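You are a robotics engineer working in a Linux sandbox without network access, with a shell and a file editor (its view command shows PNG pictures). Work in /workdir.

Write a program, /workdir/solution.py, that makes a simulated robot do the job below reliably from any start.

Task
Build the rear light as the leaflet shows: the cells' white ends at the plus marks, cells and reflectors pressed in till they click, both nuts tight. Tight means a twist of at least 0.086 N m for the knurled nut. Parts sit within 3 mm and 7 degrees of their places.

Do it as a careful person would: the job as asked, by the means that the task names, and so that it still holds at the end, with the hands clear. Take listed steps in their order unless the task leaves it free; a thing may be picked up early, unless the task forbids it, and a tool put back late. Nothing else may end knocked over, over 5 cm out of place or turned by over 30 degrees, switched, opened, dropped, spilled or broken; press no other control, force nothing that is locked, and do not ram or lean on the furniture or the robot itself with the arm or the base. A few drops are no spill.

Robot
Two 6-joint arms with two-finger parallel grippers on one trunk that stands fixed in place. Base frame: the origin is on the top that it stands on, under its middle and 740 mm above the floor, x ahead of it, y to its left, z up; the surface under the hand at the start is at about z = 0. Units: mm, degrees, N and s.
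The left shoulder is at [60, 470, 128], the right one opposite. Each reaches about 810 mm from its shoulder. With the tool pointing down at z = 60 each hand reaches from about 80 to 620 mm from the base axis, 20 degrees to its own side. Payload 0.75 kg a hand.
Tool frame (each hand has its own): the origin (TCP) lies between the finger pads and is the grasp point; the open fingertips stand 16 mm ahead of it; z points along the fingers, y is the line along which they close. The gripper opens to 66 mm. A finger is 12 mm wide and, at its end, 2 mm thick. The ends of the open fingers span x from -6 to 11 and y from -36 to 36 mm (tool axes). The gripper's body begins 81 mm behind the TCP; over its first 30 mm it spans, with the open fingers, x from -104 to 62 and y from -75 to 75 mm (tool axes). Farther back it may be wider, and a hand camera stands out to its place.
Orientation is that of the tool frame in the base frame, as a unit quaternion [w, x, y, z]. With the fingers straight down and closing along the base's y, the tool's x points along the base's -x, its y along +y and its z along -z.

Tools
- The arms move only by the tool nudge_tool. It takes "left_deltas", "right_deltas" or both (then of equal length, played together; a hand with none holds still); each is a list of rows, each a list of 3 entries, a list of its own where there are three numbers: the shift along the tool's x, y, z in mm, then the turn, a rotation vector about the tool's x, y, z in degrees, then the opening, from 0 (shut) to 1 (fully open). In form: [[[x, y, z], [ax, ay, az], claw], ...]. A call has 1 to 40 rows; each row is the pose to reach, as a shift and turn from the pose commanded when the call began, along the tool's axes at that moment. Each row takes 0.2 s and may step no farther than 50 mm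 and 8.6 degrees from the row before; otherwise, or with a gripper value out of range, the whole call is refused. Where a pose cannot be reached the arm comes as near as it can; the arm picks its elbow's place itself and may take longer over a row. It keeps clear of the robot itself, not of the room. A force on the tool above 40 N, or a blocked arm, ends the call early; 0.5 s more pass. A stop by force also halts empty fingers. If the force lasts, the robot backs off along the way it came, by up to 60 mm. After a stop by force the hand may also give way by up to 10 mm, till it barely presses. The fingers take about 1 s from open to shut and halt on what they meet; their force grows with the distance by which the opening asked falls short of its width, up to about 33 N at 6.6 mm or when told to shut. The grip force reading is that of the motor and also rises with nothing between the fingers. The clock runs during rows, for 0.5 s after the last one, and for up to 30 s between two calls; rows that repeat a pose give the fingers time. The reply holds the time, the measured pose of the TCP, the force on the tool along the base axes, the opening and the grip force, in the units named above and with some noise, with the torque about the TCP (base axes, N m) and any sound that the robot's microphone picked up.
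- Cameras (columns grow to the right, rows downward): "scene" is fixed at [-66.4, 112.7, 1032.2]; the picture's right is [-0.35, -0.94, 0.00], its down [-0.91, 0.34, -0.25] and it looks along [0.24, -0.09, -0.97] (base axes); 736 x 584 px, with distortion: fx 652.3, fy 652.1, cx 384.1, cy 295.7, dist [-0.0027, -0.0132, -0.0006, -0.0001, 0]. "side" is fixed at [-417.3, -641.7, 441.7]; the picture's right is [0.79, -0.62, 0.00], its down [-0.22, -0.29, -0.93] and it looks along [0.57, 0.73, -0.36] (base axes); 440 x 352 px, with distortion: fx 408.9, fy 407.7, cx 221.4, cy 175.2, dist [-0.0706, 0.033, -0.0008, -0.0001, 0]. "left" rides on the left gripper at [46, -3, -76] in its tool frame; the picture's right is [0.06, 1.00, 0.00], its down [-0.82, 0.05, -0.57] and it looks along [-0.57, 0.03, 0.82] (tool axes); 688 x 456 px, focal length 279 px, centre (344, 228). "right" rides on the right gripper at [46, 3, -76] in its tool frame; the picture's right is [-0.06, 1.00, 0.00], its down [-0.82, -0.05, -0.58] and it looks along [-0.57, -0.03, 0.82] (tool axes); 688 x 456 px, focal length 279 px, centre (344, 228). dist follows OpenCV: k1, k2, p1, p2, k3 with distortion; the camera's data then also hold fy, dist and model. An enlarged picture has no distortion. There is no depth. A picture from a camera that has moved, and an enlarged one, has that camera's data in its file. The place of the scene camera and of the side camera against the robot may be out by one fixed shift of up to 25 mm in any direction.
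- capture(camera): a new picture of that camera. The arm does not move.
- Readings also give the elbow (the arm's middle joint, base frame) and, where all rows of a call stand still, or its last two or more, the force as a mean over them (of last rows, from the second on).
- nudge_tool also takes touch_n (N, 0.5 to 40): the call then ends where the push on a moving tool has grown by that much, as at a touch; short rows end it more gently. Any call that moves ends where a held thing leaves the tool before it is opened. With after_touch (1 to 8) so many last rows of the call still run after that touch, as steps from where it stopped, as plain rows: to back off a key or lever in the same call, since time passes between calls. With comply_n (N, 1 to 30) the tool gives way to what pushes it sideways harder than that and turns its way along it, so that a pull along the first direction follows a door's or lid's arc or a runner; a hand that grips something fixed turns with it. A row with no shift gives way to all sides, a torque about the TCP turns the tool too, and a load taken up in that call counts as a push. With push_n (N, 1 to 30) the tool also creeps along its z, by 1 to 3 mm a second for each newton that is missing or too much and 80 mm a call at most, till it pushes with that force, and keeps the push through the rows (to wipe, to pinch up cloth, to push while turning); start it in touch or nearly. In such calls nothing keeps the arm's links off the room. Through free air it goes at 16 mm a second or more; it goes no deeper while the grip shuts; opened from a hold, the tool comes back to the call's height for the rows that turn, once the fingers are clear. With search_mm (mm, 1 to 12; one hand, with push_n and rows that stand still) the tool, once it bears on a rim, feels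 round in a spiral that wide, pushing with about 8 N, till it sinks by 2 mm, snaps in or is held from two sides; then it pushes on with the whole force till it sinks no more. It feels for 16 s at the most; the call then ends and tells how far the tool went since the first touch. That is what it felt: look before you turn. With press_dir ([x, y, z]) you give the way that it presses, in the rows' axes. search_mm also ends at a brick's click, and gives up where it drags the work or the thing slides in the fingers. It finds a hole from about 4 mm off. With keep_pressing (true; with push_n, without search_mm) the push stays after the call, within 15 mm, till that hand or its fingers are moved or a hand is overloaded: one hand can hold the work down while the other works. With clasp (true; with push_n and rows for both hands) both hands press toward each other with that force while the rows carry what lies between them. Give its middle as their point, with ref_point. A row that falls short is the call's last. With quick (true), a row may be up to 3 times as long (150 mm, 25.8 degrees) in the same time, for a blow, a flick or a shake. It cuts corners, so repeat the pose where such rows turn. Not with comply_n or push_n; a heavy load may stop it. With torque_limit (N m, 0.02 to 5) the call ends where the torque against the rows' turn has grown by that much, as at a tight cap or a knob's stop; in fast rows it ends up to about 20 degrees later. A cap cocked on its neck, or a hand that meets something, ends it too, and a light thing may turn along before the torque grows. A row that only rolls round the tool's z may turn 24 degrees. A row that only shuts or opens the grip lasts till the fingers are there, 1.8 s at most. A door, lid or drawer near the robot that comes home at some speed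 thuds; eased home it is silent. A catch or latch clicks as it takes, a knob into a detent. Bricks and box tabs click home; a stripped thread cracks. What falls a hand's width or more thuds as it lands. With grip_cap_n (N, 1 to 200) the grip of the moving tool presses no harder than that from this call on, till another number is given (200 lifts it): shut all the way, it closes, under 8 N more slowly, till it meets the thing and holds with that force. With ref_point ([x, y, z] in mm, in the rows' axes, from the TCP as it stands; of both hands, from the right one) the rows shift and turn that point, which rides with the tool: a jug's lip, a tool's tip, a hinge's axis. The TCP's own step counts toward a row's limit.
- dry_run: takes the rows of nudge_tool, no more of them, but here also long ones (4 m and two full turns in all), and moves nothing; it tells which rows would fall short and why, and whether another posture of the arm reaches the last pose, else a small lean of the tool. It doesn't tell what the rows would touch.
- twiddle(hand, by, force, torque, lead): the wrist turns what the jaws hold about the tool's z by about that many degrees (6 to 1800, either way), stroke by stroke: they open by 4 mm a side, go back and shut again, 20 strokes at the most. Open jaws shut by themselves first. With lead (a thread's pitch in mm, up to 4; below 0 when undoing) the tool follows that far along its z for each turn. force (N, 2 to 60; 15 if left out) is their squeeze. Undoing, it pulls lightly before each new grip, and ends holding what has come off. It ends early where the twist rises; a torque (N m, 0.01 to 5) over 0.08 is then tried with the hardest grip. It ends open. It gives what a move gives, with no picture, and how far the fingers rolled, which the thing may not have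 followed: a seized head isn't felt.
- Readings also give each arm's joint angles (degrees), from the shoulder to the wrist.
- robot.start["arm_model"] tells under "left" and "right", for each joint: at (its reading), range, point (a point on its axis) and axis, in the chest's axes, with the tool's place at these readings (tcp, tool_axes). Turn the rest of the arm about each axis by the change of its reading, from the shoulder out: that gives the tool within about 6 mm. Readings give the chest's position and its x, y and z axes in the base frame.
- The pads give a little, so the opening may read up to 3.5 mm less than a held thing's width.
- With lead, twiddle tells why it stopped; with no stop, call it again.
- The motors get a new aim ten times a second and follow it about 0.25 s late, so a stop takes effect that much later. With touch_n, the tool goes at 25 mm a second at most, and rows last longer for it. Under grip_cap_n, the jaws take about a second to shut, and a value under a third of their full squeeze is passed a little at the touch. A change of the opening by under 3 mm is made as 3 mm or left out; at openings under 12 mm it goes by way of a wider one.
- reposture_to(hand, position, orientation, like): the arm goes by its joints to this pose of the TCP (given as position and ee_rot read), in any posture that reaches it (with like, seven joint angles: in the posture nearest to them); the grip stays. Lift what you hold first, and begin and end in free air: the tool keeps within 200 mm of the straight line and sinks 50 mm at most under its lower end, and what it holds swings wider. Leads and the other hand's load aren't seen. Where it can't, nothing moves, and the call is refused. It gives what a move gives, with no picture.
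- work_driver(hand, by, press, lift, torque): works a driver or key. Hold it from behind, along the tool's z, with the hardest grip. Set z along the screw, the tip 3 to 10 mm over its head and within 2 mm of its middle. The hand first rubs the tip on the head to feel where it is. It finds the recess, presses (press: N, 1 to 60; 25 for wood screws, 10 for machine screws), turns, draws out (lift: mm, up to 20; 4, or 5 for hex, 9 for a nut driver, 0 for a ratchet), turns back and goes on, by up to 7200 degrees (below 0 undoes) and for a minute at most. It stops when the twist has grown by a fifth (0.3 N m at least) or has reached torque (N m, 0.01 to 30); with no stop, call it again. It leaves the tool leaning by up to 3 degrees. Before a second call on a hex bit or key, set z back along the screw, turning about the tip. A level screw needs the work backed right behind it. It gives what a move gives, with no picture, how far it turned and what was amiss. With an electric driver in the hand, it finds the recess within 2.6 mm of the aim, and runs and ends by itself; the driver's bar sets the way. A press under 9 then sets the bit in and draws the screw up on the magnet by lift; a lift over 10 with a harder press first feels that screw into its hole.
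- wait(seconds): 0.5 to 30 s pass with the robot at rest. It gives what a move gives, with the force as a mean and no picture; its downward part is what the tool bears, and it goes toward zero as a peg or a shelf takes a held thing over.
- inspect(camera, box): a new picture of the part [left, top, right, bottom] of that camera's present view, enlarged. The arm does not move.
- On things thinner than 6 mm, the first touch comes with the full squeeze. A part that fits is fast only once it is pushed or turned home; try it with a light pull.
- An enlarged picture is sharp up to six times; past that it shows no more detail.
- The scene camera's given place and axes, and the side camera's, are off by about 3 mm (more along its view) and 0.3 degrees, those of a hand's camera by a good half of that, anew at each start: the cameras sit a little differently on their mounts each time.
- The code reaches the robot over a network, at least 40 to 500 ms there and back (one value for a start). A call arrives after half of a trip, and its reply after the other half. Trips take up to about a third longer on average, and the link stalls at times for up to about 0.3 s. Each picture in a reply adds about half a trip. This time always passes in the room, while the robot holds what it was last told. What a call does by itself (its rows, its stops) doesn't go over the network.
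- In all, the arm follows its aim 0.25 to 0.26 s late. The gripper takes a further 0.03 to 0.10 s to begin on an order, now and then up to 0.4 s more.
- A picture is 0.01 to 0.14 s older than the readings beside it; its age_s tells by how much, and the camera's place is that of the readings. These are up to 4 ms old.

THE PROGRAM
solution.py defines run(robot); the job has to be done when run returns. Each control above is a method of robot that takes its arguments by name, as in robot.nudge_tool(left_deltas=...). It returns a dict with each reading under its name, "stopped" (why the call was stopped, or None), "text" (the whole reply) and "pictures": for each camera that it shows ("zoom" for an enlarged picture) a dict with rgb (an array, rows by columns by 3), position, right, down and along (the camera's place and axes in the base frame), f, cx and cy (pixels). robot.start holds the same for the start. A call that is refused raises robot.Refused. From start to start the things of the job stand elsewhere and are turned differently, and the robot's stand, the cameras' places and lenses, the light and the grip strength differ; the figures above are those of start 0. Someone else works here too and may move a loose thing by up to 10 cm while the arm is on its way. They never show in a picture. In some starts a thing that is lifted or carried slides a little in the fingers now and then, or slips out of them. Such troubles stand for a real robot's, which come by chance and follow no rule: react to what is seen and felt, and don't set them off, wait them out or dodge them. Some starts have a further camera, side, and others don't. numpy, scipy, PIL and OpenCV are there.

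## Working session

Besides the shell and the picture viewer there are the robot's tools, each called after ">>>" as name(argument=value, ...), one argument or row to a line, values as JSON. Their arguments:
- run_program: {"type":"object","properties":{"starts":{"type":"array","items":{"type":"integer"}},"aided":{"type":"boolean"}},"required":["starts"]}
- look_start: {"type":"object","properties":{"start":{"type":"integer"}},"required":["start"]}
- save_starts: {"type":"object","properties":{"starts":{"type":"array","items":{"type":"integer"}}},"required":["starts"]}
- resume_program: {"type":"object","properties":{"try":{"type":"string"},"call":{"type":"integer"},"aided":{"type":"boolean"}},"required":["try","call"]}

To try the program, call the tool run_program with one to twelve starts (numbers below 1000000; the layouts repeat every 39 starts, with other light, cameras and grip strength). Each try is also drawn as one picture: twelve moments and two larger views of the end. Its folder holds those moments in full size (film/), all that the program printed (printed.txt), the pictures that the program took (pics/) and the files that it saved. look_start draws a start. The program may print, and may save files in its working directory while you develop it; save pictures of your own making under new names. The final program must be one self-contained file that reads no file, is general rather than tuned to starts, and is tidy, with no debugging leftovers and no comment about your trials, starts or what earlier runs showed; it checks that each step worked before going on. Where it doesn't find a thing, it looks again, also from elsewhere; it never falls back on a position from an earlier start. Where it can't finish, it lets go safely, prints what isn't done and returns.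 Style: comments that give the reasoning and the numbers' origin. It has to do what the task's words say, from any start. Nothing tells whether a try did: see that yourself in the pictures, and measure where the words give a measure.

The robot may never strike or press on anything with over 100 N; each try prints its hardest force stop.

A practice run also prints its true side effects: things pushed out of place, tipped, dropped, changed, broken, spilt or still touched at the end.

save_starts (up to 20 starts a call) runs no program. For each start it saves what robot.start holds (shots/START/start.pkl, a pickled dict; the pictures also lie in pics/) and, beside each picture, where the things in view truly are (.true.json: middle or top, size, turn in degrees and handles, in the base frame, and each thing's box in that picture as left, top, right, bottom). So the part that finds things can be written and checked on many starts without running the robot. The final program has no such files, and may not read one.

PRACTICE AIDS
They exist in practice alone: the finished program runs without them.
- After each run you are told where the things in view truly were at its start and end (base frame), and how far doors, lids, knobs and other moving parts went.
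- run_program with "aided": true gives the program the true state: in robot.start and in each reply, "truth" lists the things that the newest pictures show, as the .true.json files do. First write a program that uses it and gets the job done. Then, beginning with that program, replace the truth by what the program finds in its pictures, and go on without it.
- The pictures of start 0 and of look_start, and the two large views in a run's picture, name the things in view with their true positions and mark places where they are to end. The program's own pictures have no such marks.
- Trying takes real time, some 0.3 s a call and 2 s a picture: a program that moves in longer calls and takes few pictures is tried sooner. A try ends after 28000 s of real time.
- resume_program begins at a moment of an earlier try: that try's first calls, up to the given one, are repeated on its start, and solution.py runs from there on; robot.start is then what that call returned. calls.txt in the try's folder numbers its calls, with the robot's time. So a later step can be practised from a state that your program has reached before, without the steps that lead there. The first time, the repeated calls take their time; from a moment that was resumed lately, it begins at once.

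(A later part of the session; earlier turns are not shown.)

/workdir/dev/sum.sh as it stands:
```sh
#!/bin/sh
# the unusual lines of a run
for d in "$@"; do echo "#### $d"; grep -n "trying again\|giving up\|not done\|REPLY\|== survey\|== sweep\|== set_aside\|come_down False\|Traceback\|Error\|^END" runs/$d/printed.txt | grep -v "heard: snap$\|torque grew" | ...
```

>>> run_program(
  starts=[53,56,60,61,62,63,64,65],
  aided=true,
)

```text
start 53: the program ran to its end; ended at 1133 s after 686 calls; force stops 0; side effects: none; picture: runs/040_start53/film.png
truly, at the start (base frame, mm): diode board middle [378.0, 171.0, 7.0], turned -45.0 degrees; mirror cup middle [288.0, 374.0, 5.0], turned 105.0 degrees; light cover middle [345.0, -262.0, 11.0], turned -102.0 degrees; battery cell middle [172.0, 250.0, 7.0], turned -148.0 degrees; prism reflector middle [3.0, -200.0, 5.0], turned -58.0 degrees; knurled nut middle [257.0, -161.0, 6.0], turned -5.0 degrees; battery cell middle [365.0, 86.0, 7.0], turned 117.0 degrees; prism reflector middle [175.0, -308.0, 5.0], turned -52.0 degrees; knurled nut middle [224.0, -109.0, 6.0], turned -92.0 degrees; rear light leaflet middle [557.0, 24.0, 133.0], turned -94.0 degrees
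truly, at the end (base frame, mm): diode board middle [261.0, 10.0, 37.0], turned -90.0 degrees; mirror cup middle [260.0, 10.0, 44.0], turned 104.0 degrees; light cover middle [260.0, 10.0, 49.0], turned -90.0 degrees; battery cell middle [260.0, -28.0, 39.0], turned -90.0 degrees; prism reflector middle [260.0, 42.0, 62.0], turned -90.0 degrees; knurled nut middle [260.0, -51.0, 63.0], turned 13.0 degrees; battery cell middle [260.0, 48.0, 39.0], turned -90.0 degrees; prism reflector middle [260.0, -23.0, 62.0], turned 91.0 degrees; knurled nut middle [260.0, 71.0, 63.0], turned -91.0 degrees; scrap tray middle [215.0, 900.0, 15.0], turned -90.0 degrees; rusty sprocket middle [350.0, 920.0, 6.0], turned -80.0 degrees; carrier clip box middle [660.0, 500.0, 55.0], turned -88.0 degrees
07] yaw 122.0 F [0.  1.6 5.7] open 53.6
   [94] check_hand reflector share 1.00 n 60 strain 0.6 moved [-0.04  0.51 -0.42  0.69 -0.44 -0.03]
   held right [ 0.85 -0.06 18.18] lean 0 open 42.9
== put_in right reflector[252.  43.] | call 639 t 1059.2 real 768
   [95] check_hand reflector share 0.93 n 56 strain 0.2 moved [ 0.05 -0.01 -0.18  0.31  0.16 -0.07]
   [96] sight_holder holder share 0.96 n 27 strain 0.7 moved [ 0.17  0.19 -0.14 -0.    0.01  0.01]
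   come_down True calls 12 miss [ 0.52 -2.14  0.58]
   [97] check_hand reflector share 1.00 n 60 strain 0.5 moved [-0.09  0.03 -0.14  0.25 -0.5  -0.14]
   [98] check_cover cover share 0.90 n 76 strain 0.3 moved [-0.21  0.05 -0.03 -0.01  0.01 -0.01]
      lower d 3.5 push 0: part [ 0.3  33.32 58.91] tilt [-0.45  0.12] yaw 0.5 F [-2.5 -8.8  7.6] open 42.9
      lower d 0.0 push 3: part [ 0.3  33.32 58.81] tilt [-0.45  0.12] yaw 0.5 F [ -6.1 -14.2   6.5] open 42.9
      lower d 0.0 push 6: part [ 0.31 33.27 58.62] tilt [-0.53  0.15] yaw 0.5 F [-2.9 -6.9 10.4] open 42.9
== make_fast reflector[252.  43.] | call 664 t 1095.8 real 802
== inspect_seat reflector[252.  43.] | call 664 t 1095.8 real 802
   [99] sight_holder holder share 0.97 n 56 strain 0.7 moved [-0.12  0.19 -0.14 -0.   -0.02  0.01]
   [100] check_place reflector share 0.93 n 82 strain 0.7 moved [-0.26 -0.51  0.47 -0.03 -0.48 -0.27]
   seat [ 0.45 32.89 57.72 -0.16  0.07  0.15] offset [0.29 0.75 0.55] ([260.0, 42.0, 63.0], -90.0, 0)
== press_home reflector[252.  43.] | call 669 t 1099.0 real 805
   come_down True calls 2 miss [ 0.95 -0.32  0.46]
      lower d 6.0 push 0: tips [ 2.84 36.17 68.33] tilt [-0.31 -0.47] yaw 69.3 F [4.2 8.4 8.8] open 0.0
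      lower d 6.0 push 0: tips [ 2.82 36.24 68.24] tilt [-0.32 -0.49] yaw 69.4 F [ 4.7 11.5 13.6] open 0.0
      lower d 0.0 push 3: tips [ 2.71 35.9  68.31] tilt [-0.27 -0.36] yaw 69.4 F [ -7.2 -16.5   2.6] open 0.0
      lower d 0.0 push 6: tips [ 2.72 35.93 68.23] tilt [-0.28 -0.39] yaw 69.4 F [ 4.4 10.9 13.2] open 0.0
      lower d 0.0 push 9: tips [ 2.73 36.05 68.23] tilt [-0.3  -0.45] yaw 69.5 F [ 3.   9.  15.2] open 0.0
      lower d 0.0 push 12: tips [ 2.63 35.75 68.22] tilt [-0.26 -0.35] yaw 69.5 F [ -4.1 -10.7  11.7] open 0.0
      lower d 0.0 push 15: tips [ 2.63 35.33 68.01] tilt [-0.24 -0.28] yaw 69.4 F [ 2.8  4.5 20.7] open 0.0
   t 1117.2 call 681 REPLY heard: snap
      lower d 0.0 push 18: tips [ 2.47 35.65 67.42] tilt [-0.34 -0.31] yaw 69.5 F [ 5.6 13.3 26.3] open 0.0
END calls 686 real 826

start 56: the program ran to its end; ended at 968 s after 629 calls; force stops 0; side effects: none; picture: runs/040_start56/film.png
truly, at the start (base frame, mm): diode board middle [209.0, 232.0, 7.0], turned -129.0 degrees; mirror cup middle [102.0, 178.0, 5.0], turned 112.0 degrees; light cover middle [356.0, 0.0, 11.0], turned 100.0 degrees; battery cell middle [311.0, 241.0, 11.0], turned 129.0 degrees; prism reflector middle [43.0, -226.0, 5.0], turned 99.0 degrees; knurled nut middle [102.0, -192.0, 6.0], turned 15.0 degrees; battery cell middle [226.0, 114.0, 7.0], turned -173.0 degrees; prism reflector middle [217.0, -487.0, 5.0], turned 3.0 degrees; knurled nut middle [200.0, -223.0, 6.0], turned -90.0 degrees; rear light leaflet middle [592.0, 49.0, 133.0], turned -89.0 degrees; lens wipe box middle [660.0, 325.0, 38.0], turned -94.0 degrees
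truly, at the end (base frame, mm): diode board middle [260.0, -40.0, 37.0], turned -90.0 degrees; mirror cup middle [261.0, -40.0, 44.0], turned 112.0 degrees; light cover middle [260.0, -41.0, 49.0], turned 90.0 degrees; battery cell middle [260.0, -2.0, 39.0], turned -90.0 degrees; prism reflector middle [260.0, -73.0, 62.0], turned 90.0 degrees; knurled nut middle [260.0, -101.0, 63.0], turned 1.0 degrees; battery cell middle [261.0, -78.0, 39.0], turned -90.0 degrees; prism reflector middle [260.0, -8.0, 62.0], turned 91.0 degrees; knurled nut middle [260.0, 21.0, 63.0], turned -89.0 degrees; scrap tray middle [215.0, 850.0, 15.0], turned -90.0 degrees; rusty sprocket middle [350.0, 870.0, 6.0], turned -80.0 degrees; new sprocket middle [240.0, 1010.0, 6.0], turned -65.0 degrees
2] open 54.1
   [94] check_hand reflector share 0.98 n 59 strain 0.5 moved [-0.04 -0.34  0.45  0.66 -0.31 -0.12]
   held right [ 2.27 -0.03 19.83] lean 1 open 42.9
== put_in right reflector[263. -79.] | call 587 t 912.5 real 718
   [95] check_hand reflector share 0.97 n 58 strain 0.4 moved [-0.12 -0.03  0.32 -0.4   0.04  0.01]
   [96] sight_holder holder share 0.93 n 71 strain 0.6 moved [-0.04 -0.09 -0.08  0.03 -0.06  0.01]
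   come_down True calls 8 miss [ 0.56 -0.43  0.33]
   [97] check_hand reflector share 0.97 n 58 strain 0.1 moved [-0.01  0.01 -0.02  0.09 -0.05 -0.02]
   [98] check_cover cover share 0.89 n 140 strain 0.5 moved [-0.16  0.   -0.08  0.04 -0.04 -0.  ]
      lower d 4.8 push 0: part [  0.54 -32.53  57.43] tilt [ 0.21 -0.31] yaw 0.3 F [ 1.   1.1 10. ] open 42.9
      lower d 2.1 push 0: part [  0.63 -32.45  57.47] tilt [ 0.19 -0.35] yaw 0.3 F [1.22 2.34 9.88] open 42.9
      lower d 0.0 push 3: part [  0.44 -32.73  57.46] tilt [ 0.22 -0.3 ] yaw 0.4 F [ 0.9 -0.1  7.9] open 42.9
      lower d 0.0 push 6: part [  0.29 -33.1   57.36] tilt [ 0.29 -0.15] yaw 0.4 F [-1.7 -2.5  9.9] open 42.9
== make_fast reflector[263. -79.] | call 609 t 938.0 real 742
== inspect_seat reflector[263. -79.] | call 609 t 938.0 real 742
   [99] sight_holder holder share 0.95 n 89 strain 0.5 moved [ 0.07 -0.06 -0.07  0.03 -0.04  0.01]
   [100] check_place reflector share 0.91 n 80 strain 1.2 moved [ 0.35  1.03 -0.53  0.74 -0.16 -0.43]
   seat [  0.03 -32.82  57.54   0.06   0.83   0.33] offset [0.88 0.71 0.9 ] ([260.0, -74.0, 63.0], 90.0, 0)
== press_home reflector[263. -79.] | call 613 t 940.0 real 745
   come_down True calls 2 miss [ 0.08 -0.2   0.11]
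      lower d 6.0 push 0: tips [  2.4  -28.54  67.95] tilt [-0.16 -0.15] yaw 62.6 F [ 2.1  5.4 12.6] open 0.0
      lower d 6.0 push 0: tips [  2.45 -28.57  67.93] tilt [-0.29 -0.41] yaw 62.6 F [ 1.6  2.7 16.7] open 0.0
      lower d 0.0 push 3: tips [  2.25 -28.73  68.07] tilt [-0.01 -0.47] yaw 62.6 F [-3.1 -5.4  8.2] open 0.0
      lower d 0.0 push 6: tips [  2.24 -28.94  67.99] tilt [ 0.03 -0.37] yaw 62.6 F [-2.6 -5.5 10.7] open 0.0
      lower d 0.0 push 9: tips [  2.25 -28.93  68.24] tilt [-0.02 -0.48] yaw 62.6 F [-2.1 -3.6 13.5] open 0.0
      lower d 0.0 push 12: tips [  2.14 -29.04  68.05] tilt [-0.   -0.45] yaw 62.6 F [ 2.9  5.8 21.2] open 0.0
   t 954.7 call 625 REPLY heard: snap
      lower d 0.0 push 15: tips [  2.25 -29.02  67.16] tilt [-0.03 -0.48] yaw 62.6 F [-0.4 -0.9 19.6] open 0.0
END calls 629 real 762

start 60: the program ran to its end; ended at 1086 s after 681 calls; force stops 0; side effects: none; picture: runs/040_start60/film.png
truly, at the start (base frame, mm): diode board middle [394.0, 149.0, 7.0], turned 112.0 degrees; mirror cup middle [221.0, 131.0, 5.0], turned 158.0 degrees; light cover middle [377.0, -215.0, 11.0], turned 104.0 degrees; battery cell middle [176.0, 232.0, 7.0], turned 73.0 degrees; prism reflector middle [47.0, -286.0, 5.0], turned 57.0 degrees; knurled nut middle [200.0, -40.0, 6.0], turned 23.0 degrees; battery cell middle [324.0, 179.0, 11.0], turned 116.0 degrees; prism reflector middle [346.0, -406.0, 5.0], turned 102.0 degrees; knurled nut middle [140.0, -99.0, 6.0], turned -155.0 degrees; rear light leaflet middle [614.0, -112.0, 133.0], turned -94.0 degrees
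truly, at the end (base frame, mm): diode board middle [310.0, 10.0, 37.0], turned -90.0 degrees; mirror cup middle [310.0, 10.0, 44.0], turned 157.0 degrees; light cover middle [310.0, 9.0, 49.0], turned -90.0 degrees; battery cell middle [309.0, -28.0, 39.0], turned -90.0 degrees; prism reflector middle [310.0, 42.0, 62.0], turned 90.0 degrees; knurled nut middle [310.0, 71.0, 63.0], turned -154.0 degrees; battery cell middle [310.0, 48.0, 39.0], turned -90.0 degrees; prism reflector middle [310.0, -23.0, 62.0], turned -90.0 degrees; knurled nut middle [310.0, -51.0, 63.0], turned -152.0 degrees
1.7 4.7] open 54.0
      lower d 4.1 push 0: tips [-261.79 -292.27    5.21] tilt [-4.53 -6.74] yaw 57.2 F [1.  0.6 5.4] open 54.0
   [92] check_hand reflector share 1.00 n 59 strain 1.1 moved [ 0.03 -0.14 -1.68  0.71 -0.11  0.26]
   held right [ 4.22  0.1  19.63] lean 8 open 42.8
== put_in right reflector[319.  44.] | call 620 t 990.7 real 741
   [93] check_hand reflector share 0.93 n 55 strain 0.7 moved [-0.14 -0.03 -0.01  0.11 -0.64 -0.24]
   [94] sight_holder holder share 1.00 n 22 strain 0.5 moved [ 0.24  0.03 -0.04  0.    0.02  0.02]
   come_down True calls 11 miss [ 0.31 -0.19  0.2 ]
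   [95] check_hand reflector share 0.92 n 55 strain 0.3 moved [-0.05  0.03 -0.12  0.14 -0.29 -0.09]
   [96] check_cover cover share 0.95 n 73 strain 0.7 moved [ 0.17 -0.38 -0.16 -0.03 -0.03  0.01]
      lower d 5.5 push 0: part [ 0.58 32.59 58.31] tilt [0.15 0.02] yaw 179.5 F [ 4.3  8.6 11.5] open 42.8
      lower d 0.0 push 3: part [ 0.61 32.63 58.2 ] tilt [ 0.14 -0.01] yaw 179.5 F [ -5.2 -11.2   5.9] open 42.8
      lower d 0.0 push 6: part [ 0.57 32.35 58.04] tilt [-0.11  0.16] yaw 179.6 F [ -6.1 -11.8   6.3] open 42.8
      lower d 0.0 push 9: part [ 0.56 32.17 57.88] tilt [-0.42  0.36] yaw 179.7 F [ 1.9  4.6 14.1] open 42.8
== make_fast reflector[319.  43.] | call 645 t 1022.5 real 769
== inspect_seat reflector[319.  43.] | call 645 t 1022.5 real 769
   [97] sight_holder holder share 0.91 n 48 strain 0.3 moved [-0.02  0.07  0.02 -0.01 -0.01  0.02]
   [98] check_place reflector share 0.95 n 84 strain 0.9 moved [-0.1   0.16  0.84 -0.11  0.46 -0.69]
   seat [   0.19   32.95   57.27    0.15   -0.19 -179.63] offset [0.68 0.43 0.84] ([310.0, 42.0, 63.0], 90.0, 0)
== press_home reflector[319.  43.] | call 650 t 1025.4 real 772
   come_down True calls 18 miss [0.67 0.65 0.25]
      lower d 6.0 push 0: tips [ 1.5  29.2  67.81] tilt [-0.18  0.26] yaw -59.2 F [ 2.2 -3.8 10.3] open 0.0
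      lower d 6.0 push 0: tips [ 1.75 28.98 67.63] tilt [-0.36  0.39] yaw -59.4 F [ 2.2 -4.  15.3] open 0.0
      lower d 0.0 push 3: tips [ 1.6  29.18 67.72] tilt [-0.15  0.43] yaw -59.3 F [-2.9  4.3  7.7] open 0.0
      lower d 0.0 push 6: tips [ 1.5  29.27 67.72] tilt [-0.14  0.42] yaw -59.3 F [-2.2  3.9  9.5] open 0.0
      lower d 0.0 push 9: tips [ 1.52 29.21 67.53] tilt [-0.21  0.37] yaw -59.3 F [ 3.9 -6.1 17.8] open 0.0
   t 1072.8 call 677 REPLY heard: snap
      lower d 0.0 push 12: tips [ 1.4  29.25 66.43] tilt [-0.15  0.27] yaw -59.2 F [ 1.4 -2.6 18.1] open 0.0
END calls 681 real 805

start 61: the program ran to its end; ended at 1250 s after 765 calls; force stops 0; side effects: none; picture: runs/040_start61/film.png
truly, at the start (base frame, mm): diode board middle [332.0, -15.0, 7.0], turned 46.0 degrees; mirror cup middle [50.0, 131.0, 5.0], turned 1.0 degrees; light cover middle [315.0, -219.0, 11.0], turned -94.0 degrees; battery cell middle [306.0, 114.0, 7.0], turned -152.0 degrees; prism reflector middle [25.0, -241.0, 5.0], turned -10.0 degrees; knurled nut middle [144.0, -93.0, 6.0], turned -124.0 degrees; battery cell middle [345.0, 182.0, 7.0], turned 146.0 degrees; prism reflector middle [160.0, -343.0, 5.0], turned -173.0 degrees; knurled nut middle [94.0, -177.0, 6.0], turned 166.0 degrees; rear light leaflet middle [537.0, -20.0, 133.0], turned -86.0 degrees
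truly, at the end (base frame, mm): diode board middle [210.0, 11.0, 37.0], turned -90.0 degrees; mirror cup middle [209.0, 11.0, 44.0], turned 0.0 degrees; light cover middle [210.0, 11.0, 49.0], turned -90.0 degrees; battery cell middle [209.0, 48.0, 39.0], turned -90.0 degrees; prism reflector middle [210.0, 43.0, 62.0], turned 90.0 degrees; knurled nut middle [210.0, -51.0, 63.0], turned -141.0 degrees; battery cell middle [210.0, -28.0, 39.0], turned -90.0 degrees; prism reflector middle [210.0, -22.0, 62.0], turned -90.0 degrees; knurled nut middle [210.0, 71.0, 63.0], turned 3.0 degrees; carrier clip box middle [610.0, 500.0, 55.0], turned -88.0 degrees
] check_hand reflector share 1.00 n 42 strain 0.5 moved [ 0.   -0.2   0.2  -0.39  0.43  0.03]
   held right [ 0.27  0.01 20.57] lean 16 open 42.8
== put_in right reflector[214. -20.] | call 716 t 1178.3 real 897
   [98] check_hand reflector share 0.83 n 34 strain 0.8 moved [ 0.01 -0.2  -0.12  2.09 -0.61 -0.24]
   [99] sight_holder holder share 0.96 n 115 strain 0.5 moved [ 0.05 -0.21 -0.04 -0.    0.02  0.01]
   come_down True calls 14 miss [0.74 0.44 0.24]
   [100] check_hand reflector share 0.95 n 39 strain 0.2 moved [ 0.04 -0.04  0.09  0.23 -0.06 -0.15]
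   [101] check_cover cover share 0.91 n 128 strain 1.0 moved [ 0.28  0.15 -0.32 -0.06 -0.03  0.04]
      lower d 5.5 push 0: part [  0.48 -31.4   57.11] tilt [ 0.38 -0.05] yaw -179.9 F [ 2.5 10.1 10.8] open 42.8
      lower d 1.9 push 0: part [  0.48 -31.5   57.01] tilt [ 0.39 -0.02] yaw -179.9 F [ 2.53 10.15 10.54] open 42.8
      lower d 0.0 push 3: part [  0.58 -31.5   57.01] tilt [ 0.38 -0.03] yaw -179.9 F [-0.4  0.4 10.1] open 42.8
      lower d 0.0 push 6: part [  0.58 -31.5   57.01] tilt [ 0.38 -0.03] yaw -179.9 F [ 0.4  2.  13.5] open 42.8
== make_fast reflector[214. -20.] | call 744 t 1216.0 real 930
== inspect_seat reflector[214. -20.] | call 744 t 1216.0 real 930
   [102] sight_holder holder share 0.96 n 128 strain 0.2 moved [ 0.06  0.02 -0.01 -0.01  0.02  0.01]
   [103] check_place reflector share 0.94 n 64 strain 1.3 moved [ 0.29  1.18 -0.2   0.55 -0.62  0.23]
   seat [  0.29 -31.41  57.42  -0.08   0.47 179.8 ] offset [1.04 0.73 0.88] ([210.0, -22.0, 63.0], -90.0, 0)
== press_home reflector[214. -20.] | call 748 t 1218.6 real 932
   come_down True calls 3 miss [0.2  2.12 0.28]
      lower d 6.0 push 0: tips [  0.98 -27.55  67.95] tilt [-0.07 -0.24] yaw 71.2 F [0.7 4.9 7.7] open 0.0
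      lower d 6.0 push 0: tips [  1.25 -27.3   67.8 ] tilt [-0.25 -0.49] yaw 71.5 F [ 1.4  4.7 15.6] open 0.0
      lower d 0.0 push 3: tips [  1.08 -27.55  67.82] tilt [-0.07 -0.22] yaw 71.1 F [-3.1 -8.7  6.3] open 0.0
      lower d 0.0 push 6: tips [  0.98 -27.74  67.72] tilt [-0.06 -0.18] yaw 71.1 F [-0.2 -1.6 13.5] open 0.0
      lower d 0.0 push 9: tips [  0.9  -27.74  67.73] tilt [-0.02 -0.19] yaw 71.1 F [ 1.3  3.1 17.5] open 0.0
      lower d 0.0 push 12: tips [  0.9  -27.75  67.63] tilt [-0.02 -0.18] yaw 71.1 F [-0.2 -2.3 18.1] open 0.0
   t 1235.8 call 761 REPLY heard: snap
      lower d 0.0 push 15: tips [  1.18 -27.49  66.76] tilt [-0.04 -0.23] yaw 71.0 F [ 0.9 -0.9 21.9] open 0.0
END calls 765 real 952

start 62: the program ran to its end; ended at 1142 s after 713 calls; force stops 0; side effects: none; picture: runs/040_start62/film.png
truly, at the start (base frame, mm): diode board middle [413.0, 96.0, 7.0], turned 40.0 degrees; mirror cup middle [345.0, 168.0, 5.0], turned -170.0 degrees; light cover middle [353.0, -218.0, 11.0], turned 45.0 degrees; battery cell middle [571.0, 191.0, 7.0], turned -89.0 degrees; prism reflector middle [51.0, -224.0, 5.0], turned 43.0 degrees; knurled nut middle [268.0, -114.0, 6.0], turned 104.0 degrees; battery cell middle [466.0, 193.0, 7.0], turned 83.0 degrees; prism reflector middle [156.0, -321.0, 5.0], turned -65.0 degrees; knurled nut middle [183.0, -135.0, 6.0], turned 6.0 degrees; rear light leaflet middle [632.0, -78.0, 133.0], turned -95.0 degrees
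truly, at the end (base frame, mm): diode board middle [310.0, 11.0, 37.0], turned -90.0 degrees; mirror cup middle [309.0, 11.0, 44.0], turned 146.0 degrees; light cover middle [310.0, 11.0, 49.0], turned 89.0 degrees; battery cell middle [310.0, 48.0, 39.0], turned -90.0 degrees; prism reflector middle [310.0, 43.0, 62.0], turned 89.0 degrees; knurled nut middle [310.0, -51.0, 63.0], turned 121.0 degrees; battery cell middle [310.0, -28.0, 40.0], turned -90.0 degrees; prism reflector middle [309.0, -22.0, 62.0], turned 90.0 degrees; knurled nut middle [310.0, 71.0, 63.0], turned -21.0 degrees
5.1 ] yaw 42.8 F [-0.3  1.8  6.1] open 53.9
   [94] check_hand reflector share 1.00 n 60 strain 0.4 moved [ 0.05 -0.18  0.29  0.54 -0.26  0.07]
   held right [ 3.05  0.05 20.53] lean 8 open 42.8
== put_in right reflector[311.  48.] | call 650 t 1046.2 real 819
   [95] check_hand reflector share 0.98 n 58 strain 0.3 moved [ 0.02  0.04 -0.24  0.09  0.28  0.06]
   [96] sight_holder holder share 0.96 n 22 strain 0.4 moved [ 0.12 -0.11  0.11 -0.    0.01  0.01]
   come_down True calls 21 miss [0.63 1.31 0.62]
   [97] check_hand reflector share 0.97 n 57 strain 0.2 moved [ 0.04  0.03 -0.09  0.04  0.19  0.03]
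   [98] check_cover cover share 0.89 n 75 strain 0.5 moved [ 0.1  -0.26 -0.11 -0.    0.07 -0.07]
      lower d 6.0 push 0: part [ 0.23 33.8  58.27] tilt [ 0.48 -0.27] yaw 178.9 F [1.4 2.6 7.9] open 42.8
      lower d 3.3 push 0: part [ 0.24 33.82 57.96] tilt [ 0.46 -0.3 ] yaw 178.9 F [ 5.1 12.3 11. ] open 42.8
      lower d 0.0 push 3: part [ 0.24 33.72 57.96] tilt [ 0.47 -0.28] yaw 178.9 F [ 3.9  9.3 11.1] open 42.8
      lower d 0.0 push 6: part [-0.08 33.01 57.53] tilt [0.64 0.05] yaw 178.9 F [-3.7 -7.4  8.5] open 42.8
== make_fast reflector[310.  48.] | call 685 t 1090.0 real 852
== inspect_seat reflector[310.  48.] | call 685 t 1090.0 real 852
   [99] sight_holder holder share 0.90 n 44 strain 1.2 moved [ 0.06 -0.49  0.09  0.04  0.    0.01]
   [100] check_place reflector share 0.95 n 84 strain 0.7 moved [ 0.09  0.1   0.59 -0.45 -0.53  0.07]
   seat [  0.1   33.94  56.96   0.09  -0.4  179.11] offset [0.48 0.51 0.69] ([310.0, 43.0, 63.0], 89.0, 0)
== press_home reflector[310.  48.] | call 690 t 1093.2 real 855
   come_down True calls 8 miss [0.8  0.47 0.36]
      lower d 6.0 push 0: tips [ 1.56 30.43 67.45] tilt [ 0.16 -0.05] yaw -59.3 F [ 3.5 -6.5 11. ] open 0.0
      lower d 6.0 push 0: tips [ 1.7  30.34 67.43] tilt [-0.01  0.24] yaw -59.3 F [ 2.7 -5.  15. ] open 0.0
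      lower d 0.0 push 3: tips [ 1.68 30.47 67.53] tilt [0.02 0.19] yaw -59.3 F [-1.   3.   8.6] open 0.0
      lower d 0.0 push 6: tips [ 1.45 30.89 67.43] tilt [0.18 0.14] yaw -59.2 F [-2.9  5.4 10.8] open 0.0
      lower d 0.0 push 9: tips [ 1.34 31.32 67.32] tilt [ 0.27 -0.03] yaw -59.2 F [-4.7  6.8 13. ] open 0.0
      lower d 0.0 push 12: tips [ 1.31 31.46 67.33] tilt [ 0.3  -0.08] yaw -59.2 F [ 0.4  0.2 18.7] open 0.0
   t 1129.4 call 709 REPLY heard: snap
      lower d 0.0 push 15: tips [ 1.52 31.   66.41] tilt [0.21 0.02] yaw -59.2 F [-1.9  2.3 19.5] open 0.0
END calls 713 real 882

start 63: the program ran to its end; ended at 1203 s after 913 calls; force stops 0; side effects: none; picture: runs/040_start63/film.png
truly, at the start (base frame, mm): diode board middle [247.0, -88.0, 7.0], turned 165.0 degrees; mirror cup middle [266.0, 411.0, 5.0], turned 145.0 degrees; light cover middle [393.0, -203.0, 11.0], turned 69.0 degrees; battery cell middle [134.0, 213.0, 7.0], turned -101.0 degrees; prism reflector middle [216.0, -171.0, 5.0], turned 176.0 degrees; knurled nut middle [128.0, -68.0, 6.0], turned -72.0 degrees; battery cell middle [176.0, 143.0, 7.0], turned -100.0 degrees; prism reflector middle [195.0, -263.0, 5.0], turned 3.0 degrees; knurled nut middle [128.0, -145.0, 6.0], turned -35.0 degrees; rear light leaflet middle [527.0, 139.0, 133.0], turned -85.0 degrees
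truly, at the end (base frame, mm): diode board middle [260.0, 60.0, 37.0], turned -90.0 degrees; mirror cup middle [260.0, 60.0, 44.0], turned 145.0 degrees; light cover middle [260.0, 61.0, 49.0], turned 90.0 degrees; battery cell middle [260.0, 22.0, 39.0], turned -90.0 degrees; prism reflector middle [260.0, 93.0, 62.0], turned -90.0 degrees; knurled nut middle [260.0, -1.0, 63.0], turned -55.0 degrees; battery cell middle [260.0, 98.0, 39.0], turned -90.0 degrees; prism reflector middle [260.0, 28.0, 62.0], turned 90.0 degrees; knurled nut middle [260.0, 121.0, 63.0], turned -121.0 degrees; scrap tray middle [215.0, 950.0, 15.0], turned -90.0 degrees; rusty sprocket middle [350.0, 970.0, 6.0], turned -80.0 degrees; carrier clip box middle [660.0, 550.0, 55.0], turned -88.0 degrees
lector share 1.00 n 88 strain 0.7 moved [ 0.11  0.39  0.43  0.36 -0.05  0.03]
   come_down True calls 4 miss [ 0.33 -0.4   0.13]
      lower d 6.0 push 0: tips [ -39.65 -230.8     9.63] tilt [-15.71   1.13] yaw -4.5 F [0.  2.  5.7] open 54.1
      lower d 3.1 push 0: tips [ -39.86 -231.11    6.26] tilt [-15.69   1.16] yaw -4.5 F [0.2 2.5 4.6] open 54.1
   [97] check_hand reflector share 1.00 n 58 strain 0.4 moved [ 0.05  0.4   0.18  0.77  0.07 -0.11]
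   held right [ 5.03  0.02 20.56] lean 16 open 42.7
== put_in right reflector[259.  93.] | call 865 t 1124.8 real 895
   [98] check_hand reflector share 0.98 n 57 strain 0.4 moved [-0.01 -0.01 -0.23  0.2   0.37  0.07]
   [99] sight_holder holder share 1.00 n 22 strain 0.5 moved [-0.23  0.11 -0.06 -0.   -0.02 -0.02]
   come_down True calls 11 miss [ 0.59 -2.12  0.21]
   [100] check_hand reflector share 0.91 n 53 strain 0.3 moved [-0.04  0.03  0.08 -0.15 -0.27 -0.1 ]
   [101] check_cover cover share 0.96 n 72 strain 0.5 moved [-0.21 -0.05  0.01  0.    0.07 -0.09]
      lower d 3.3 push 0: part [ 0.33 34.31 58.3 ] tilt [ 0.22 -0.46] yaw -179.9 F [-2.5 -5.5  5.3] open 42.7
      lower d 0.0 push 3: part [ 0.35 33.98 58.3 ] tilt [ 0.17 -0.3 ] yaw 179.8 F [-4.3 -9.8  5.1] open 42.7
      lower d 0.0 push 6: part [ 0.09 33.39 58.19] tilt [ 0.07 -0.08] yaw 179.9 F [-0.6  1.   9.6] open 42.7
== make_fast reflector[259.  93.] | call 889 t 1155.2 real 921
== inspect_seat reflector[259.  93.] | call 889 t 1155.2 real 921
   [102] sight_holder holder share 0.91 n 43 strain 0.3 moved [ 0.05  0.09 -0.01 -0.01 -0.    0.01]
   [103] check_place reflector share 0.97 n 85 strain 0.6 moved [ 0.31 -0.08  0.47 -0.09 -0.07 -0.21]
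   seat [  -0.28   34.26   57.71    0.23   -0.02 -179.84] offset [0.18 1.1  0.29] ([260.0, 93.0, 63.0], -90.0, 0)
== press_home reflector[259.  93.] | call 894 t 1158.0 real 923
   come_down True calls 7 miss [0.91 0.   0.4 ]
      lower d 6.0 push 0: tips [ 2.18 30.4  67.21] tilt [0.31 0.2 ] yaw -62.3 F [ 0.7 -2.7 10.1] open 0.0
      lower d 6.0 push 0: tips [ 2.29 30.41 67.09] tilt [0.15 0.49] yaw -62.2 F [ 0.9 -1.3 16. ] open 0.0
      lower d 0.0 push 3: tips [ 2.15 30.64 67.22] tilt [0.18 0.44] yaw -62.2 F [-2.4  3.9  9.2] open 0.0
      lower d 0.0 push 6: tips [ 2.27 30.76 67.16] tilt [0.12 0.37] yaw -62.3 F [-2.5  5.6 11.5] open 0.0
   t 1190.1 call 909 REPLY heard: snap
      lower d 0.0 push 9: tips [ 2.   31.19 66.22] tilt [0.03 0.31] yaw -62.4 F [ 2.1 -4.8 17.1] open 0.0
END calls 913 real 946

start 64: the program ran to its end; ended at 4306 s after 6786 calls; force stops 0; side effects: none; picture: runs/040_start64/film.png
truly, at the start (base frame, mm): diode board middle [327.0, 299.0, 7.0], turned 78.0 degrees; mirror cup middle [96.0, 195.0, 5.0], turned 136.0 degrees; light cover middle [351.0, -148.0, 11.0], turned 53.0 degrees; battery cell middle [432.0, 236.0, 7.0], turned -174.0 degrees; prism reflector middle [115.0, -223.0, 5.0], turned -119.0 degrees; knurled nut middle [170.0, -67.0, 6.0], turned -75.0 degrees; battery cell middle [244.0, 162.0, 7.0], turned -53.0 degrees; prism reflector middle [158.0, -342.0, 5.0], turned -19.0 degrees; knurled nut middle [275.0, -309.0, 6.0], turned 8.0 degrees; rear light leaflet middle [572.0, -95.0, 133.0], turned -80.0 degrees
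truly, at the end (base frame, mm): diode board middle [260.0, -40.0, 37.0], turned -90.0 degrees; mirror cup middle [260.0, -39.0, 44.0], turned 136.0 degrees; light cover middle [260.0, -41.0, 49.0], turned 90.0 degrees; battery cell middle [261.0, -78.0, 39.0], turned -90.0 degrees; prism reflector middle [260.0, -73.0, 62.0], turned -90.0 degrees; knurled nut middle [260.0, -101.0, 63.0], turned -75.0 degrees; battery cell middle [260.0, -2.0, 40.0], turned -90.0 degrees; prism reflector middle [158.0, -342.0, 5.0], turned -19.0 degrees; knurled nut middle [260.0, 21.0, 63.0], turned 13.0 degrees; scrap tray middle [215.0, 850.0, 15.0], turned -90.0 degrees; rusty sprocket middle [350.0, 870.0, 6.0], turned -80.0 degrees; carrier clip box middle [660.0, 450.0, 55.0], turned -88.0 degrees
.25 -0.05  0.04 -0.07  0.06 -0.17]
there is no way to take the reflector; trying again
== recover  | call 5126 t 3440.2 real 2276
== step  | call 5129 t 3496.9 real 2278
== take reflector[ 164. -341.] | call 5237 t 3496.9 real 2308
   [143] measure reflector share 0.85 n 68 strain 0.6 moved [-0.36 -0.2   0.4   0.02 -0.18  0.21]
   [144] measure reflector share 0.88 n 60 strain 0.3 moved [ 0.25 -0.19  0.15 -0.04  0.12 -0.26]
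   [145] measure reflector share 0.85 n 68 strain 0.6 moved [-0.01 -0.09  0.47  0.03 -0.2   0.22]
   [146] measure reflector share 0.85 n 58 strain 0.3 moved [ 0.21 -0.2   0.08 -0.04  0.12 -0.29]
   [147] measure reflector share 0.85 n 68 strain 0.5 moved [-0.1  -0.14  0.43  0.03 -0.16  0.16]
   [148] measure reflector share 0.87 n 59 strain 0.3 moved [ 0.19 -0.14  0.1  -0.06  0.12 -0.24]
there is no way to take the reflector; trying again
== recover  | call 5679 t 3708.9 real 2434
== step  | call 5682 t 3766.4 real 2436
== take reflector[ 164. -340.] | call 5790 t 3766.4 real 2466
   [149] measure reflector share 0.85 n 68 strain 0.6 moved [-0.19 -0.26  0.39  0.02 -0.17  0.18]
   [150] measure reflector share 0.85 n 58 strain 0.2 moved [ 0.14 -0.08  0.08 -0.06  0.09 -0.19]
   [151] measure reflector share 0.85 n 68 strain 0.5 moved [-0.06 -0.26  0.34  0.03 -0.18  0.2 ]
   [152] measure reflector share 0.90 n 61 strain 0.2 moved [ 0.2  -0.18  0.01 -0.05  0.09 -0.23]
   [153] measure reflector share 0.85 n 68 strain 0.4 moved [-0.45 -0.19  0.26  0.01 -0.14  0.15]
   [154] measure reflector share 0.87 n 59 strain 0.2 moved [ 0.2  -0.03 -0.03 -0.1   0.1  -0.23]
there is no way to take the reflector; trying again
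== recover  | call 6231 t 3976.7 real 2592
== step  | call 6234 t 4033.9 real 2594
== take reflector[ 164. -341.] | call 6342 t 4033.9 real 2625
   [155] measure reflector share 0.85 n 68 strain 0.5 moved [-0.14 -0.19  0.34  0.02 -0.14  0.14]
   [156] measure reflector share 0.90 n 61 strain 0.3 moved [ 0.27 -0.04  0.2  -0.06  0.03 -0.21]
   [157] measure reflector share 0.85 n 68 strain 0.5 moved [-0.25 -0.15  0.43  0.03 -0.16  0.16]
   [158] measure reflector share 0.88 n 60 strain 0.2 moved [ 0.19 -0.09  0.06 -0.07  0.08 -0.21]
   [159] measure reflector share 0.85 n 68 strain 0.5 moved [-0.24 -0.34  0.21  0.02 -0.14  0.14]
   [160] measure reflector share 0.90 n 61 strain 0.2 moved [ 0.2  -0.1   0.03 -0.07  0.05 -0.21]
giving up: there is no way to take the reflector
not done: reflector (1 of 2 fitted)
END calls 6786 real 2760

start 65: the program ran to its end; ended at 1262 s after 681 calls; force stops 0; side effects: none; picture: runs/040_start65/film.png
truly, at the start (base frame, mm): diode board middle [198.0, 196.0, 7.0], turned -90.0 degrees; mirror cup middle [382.0, 297.0, 5.0], turned -21.0 degrees; light cover middle [377.0, -330.0, 11.0], turned 67.0 degrees; battery cell middle [262.0, 231.0, 7.0], turned -166.0 degrees; prism reflector middle [37.0, -194.0, 5.0], turned -62.0 degrees; knurled nut middle [294.0, -132.0, 6.0], turned -44.0 degrees; battery cell middle [231.0, 123.0, 7.0], turned 89.0 degrees; prism reflector middle [212.0, -353.0, 5.0], turned -24.0 degrees; knurled nut middle [190.0, -156.0, 6.0], turned 8.0 degrees; rear light leaflet middle [558.0, 83.0, 133.0], turned -82.0 degrees
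truly, at the end (base frame, mm): diode board middle [310.0, 10.0, 37.0], turned -90.0 degrees; mirror cup middle [311.0, 10.0, 44.0], turned -81.0 degrees; light cover middle [310.0, 11.0, 49.0], turned 90.0 degrees; battery cell middle [311.0, 48.0, 39.0], turned -90.0 degrees; prism reflector middle [310.0, 43.0, 62.0], turned -89.0 degrees; knurled nut middle [310.0, -51.0, 63.0], turned -42.0 degrees; battery cell middle [311.0, -28.0, 39.0], turned -90.0 degrees; prism reflector middle [311.0, -22.0, 62.0], turned -90.0 degrees; knurled nut middle [310.0, 71.0, 63.0], turned 59.0 degrees
down True calls 3 miss [ 0.79 -0.09  0.17]
      lower d 6.0 push 0: tips [-275.41 -201.48    8.68] tilt [ 3.67 -7.  ] yaw 118.5 F [0.2 2.4 4.9] open 54.1
      lower d 3.3 push 0: tips [-275.41 -201.19    4.69] tilt [ 3.66 -6.97] yaw 118.5 F [-0.6  1.6  5.1] open 54.1
   [94] check_hand reflector share 1.00 n 60 strain 0.9 moved [-0.14 -0.56 -0.81  0.82 -0.72 -0.12]
   held right [ 3.92 -0.09 20.02] lean 8 open 42.7
== put_in right reflector[312.  49.] | call 635 t 1170.0 real 859
   [95] check_hand reflector share 0.93 n 56 strain 0.4 moved [ 0.08 -0.01 -0.14  0.14  0.36  0.  ]
   [96] sight_holder holder share 1.00 n 23 strain 0.3 moved [ 0.05  0.09 -0.1   0.    0.    0.01]
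   come_down True calls 14 miss [ 0.66 -2.08  0.22]
   [97] check_hand reflector share 0.98 n 59 strain 0.4 moved [-0.14 -0.02  0.24 -0.17 -0.17 -0.04]
   [98] check_cover cover share 0.92 n 73 strain 0.6 moved [ 0.27 -0.18  0.04 -0.02 -0.05  0.04]
      lower d 3.3 push 0: part [ 0.11 33.65 57.89] tilt [-0.   -0.04] yaw 0.5 F [ 0.4 -1.4  4.9] open 42.7
      lower d 0.0 push 3: part [ 0.1  33.73 57.69] tilt [-0.   -0.04] yaw 0.5 F [3.3 8.  9.6] open 42.7
      lower d 0.0 push 6: part [ 0.32 33.73 57.58] tilt [-0.33 -0.05] yaw 0.5 F [ 6.6 12.6 14.8] open 42.7
== make_fast reflector[312.  49.] | call 662 t 1212.9 real 896
== inspect_seat reflector[312.  49.] | call 662 t 1212.9 real 896
   [99] sight_holder holder share 0.94 n 47 strain 0.5 moved [-0.    0.12 -0.16  0.   -0.01  0.01]
   [100] check_place reflector share 0.93 n 82 strain 0.6 moved [ 0.08  0.43 -0.46  0.44  0.18 -0.35]
   seat [-0.18 33.54 58.01  0.02  0.4   0.78] offset [0.18 1.08 0.61] ([310.0, 43.0, 63.0], -89.0, 0)
== press_home reflector[312.  49.] | call 666 t 1215.7 real 899
   come_down True calls 2 miss [0.58 0.59 0.12]
      lower d 6.0 push 0: tips [ 2.21 30.34 67.9 ] tilt [ 0.03 -0.03] yaw -59.3 F [ 3.7 -5.2 11.3] open 0.0
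      lower d 6.0 push 0: tips [ 2.53 30.28 67.79] tilt [-0.08  0.13] yaw -59.3 F [ 2.4 -3.5 15.4] open 0.0
      lower d 0.0 push 3: tips [ 2.39 30.54 67.86] tilt [0.11 0.19] yaw -59.0 F [-3.5  6.3  6.5] open 0.0
      lower d 0.0 push 6: tips [ 2.24 30.82 67.78] tilt [0.18 0.08] yaw -59.0 F [-1.7  3.5 11.2] open 0.0
      lower d 0.0 push 9: tips [ 2.34 30.83 67.67] tilt [0.21 0.01] yaw -59.1 F [-4.2  6.6 12.4] open 0.0
   t 1247.7 call 677 REPLY heard: snap
      lower d 0.0 push 12: tips [ 2.32 30.93 66.58] tilt [0.2  0.03] yaw -59.1 F [-3.3  6.  16.3] open 0.0
END calls 681 real 924
```

```bash
cd /workdir && dev/sum.sh 040_start53 040_start56 040_start60 040_start61 040_start62 040_start63 040_start65 | cut -c1-130; grep -n "== step\|== take\|trying" runs/040_start64/printed.txt | sed -n 16,26p; ls runs/040_start64/state*; grep -n "dry_run" runs/040_start64/calls.txt | sed -n 1,3p | cut -c1-200; wc -l runs/040_start64/calls.txt; sed -n 2p runs/040_start64/printed.txt
```

```text
#### 040_start53
1:== survey  | call 6 t 16.1 real 7
14:the diode board is not where it was seen; trying again
17:== survey  | call 35 t 79.9 real 89
335:END calls 686 real 826
#### 040_start56
1:== survey  | call 6 t 15.8 real 7
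328:END calls 629 real 762
#### 040_start60
1:== survey  | call 6 t 16.0 real 7
322:END calls 681 real 805
#### 040_start61
1:== survey  | call 6 t 15.7 real 7
342:END calls 765 real 952
#### 040_start62
1:== survey  | call 6 t 15.2 real 8
332:END calls 713 real 882
#### 040_start63
1:== survey  | call 6 t 15.6 real 8
46:the mirror cup is not where it was seen; trying again
49:== survey  | call 102 t 180.8 real 175
51:== sweep mirror cup | call 114 t 186.5 real 197
345:END calls 913 real 946
#### 040_start65
1:== survey  | call 6 t 17.4 real 8
214:   come_down False calls 25 miss [ 0.27 -6.89  0.35]
325:END calls 681 real 924
226:== step  | call 505 t 964.8 real 712
227:== take knurled nut[175. -66.] | call 506 t 964.8 real 713
281:== step  | call 627 t 1219.0 real 883
282:== take reflector[ 120. -221.] | call 843 t 1219.0 real 941
318:== step  | call 922 t 1448.0 real 1037
319:== take reflector[ 163. -341.] | call 923 t 1448.0 real 1037
326:there is no way to take the reflector; trying again
328:== step  | call 1262 t 1624.4 real 1145
329:== take reflector[ 164. -340.] | call 1370 t 1624.4 real 1174
336:there is no way to take the reflector; trying again
338:== step  | call 1814 t 1889.4 real 1301
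runs/040_start64/state0016.pkl
runs/040_start64/state0046.pkl
runs/040_start64/state0074.pkl
runs/040_start64/state0097.pkl
runs/040_start64/state0102.pkl
runs/040_start64/state0116.pkl
runs/040_start64/state0135.pkl
runs/040_start64/state0140.pkl
runs/040_start64/state0160.pkl
runs/040_start64/state0212.pkl
runs/040_start64/state0231.pkl
runs/040_start64/state0246.pkl
runs/040_start64/state0279.pkl
runs/040_start64/state0310.pkl
runs/040_start64/state0329.pkl
runs/040_start64/state0354.pkl
runs/040_start64/state0359.pkl
runs/040_start64/state0394.pkl
runs/040_start64/state0413.pkl
runs/040_start64/state0505.pkl
runs/040_start64/state0523.pkl
runs/040_start64/state0546.pkl
runs/040_start64/state0627.pkl
runs/040_start64/state0856.pkl
runs/040_start64/state0904.pkl
runs/040_start64/state0922.pkl
runs/040_start64/state1262.pkl
runs/040_start64/state1814.pkl
runs/040_start64/state2367.pkl
runs/040_start64/state2919.pkl
runs/040_start64/state3472.pkl
runs/040_start64/state4025.pkl
runs/040_start64/state4577.pkl
runs/040_start64/state5129.pkl
runs/040_start64/state5682.pkl
runs/040_start64/state6234.pkl
360:360 660.5 s dry_run
361:361 661.0 s dry_run
362:362 661.5 s dry_run
6786 runs/040_start64/calls.txt
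    [('holder', [265.0, -39.0, 0.0], 1.0), ('leaflet', [484.0, -108.0, 0.0], 0.83), ('tray', [325.0, 181.0, 0.0], 0.77), ('cover', [357.0, -147.0, 0.0], 0.84), ('diode bo', [333.0, 301.0, 0.0], 0.82), ('reflecto', [120.0, -221.0, 0.0], 0.84), ('reflecto', [163.0, -341.0, 0.0], 0.7), ('cell', [249.0, 164.0, 7.0], 0.82), ('cell', [437.0, 237.0, 7.0], 0.74), ('knurled ', [281.0, -308.0, 0.0], 0.9), ('knurled ', [175.0, -66.0, 0.0], 0.89), ('mirror c', [101.0, 196.0, 0.0], 0.86)]
```

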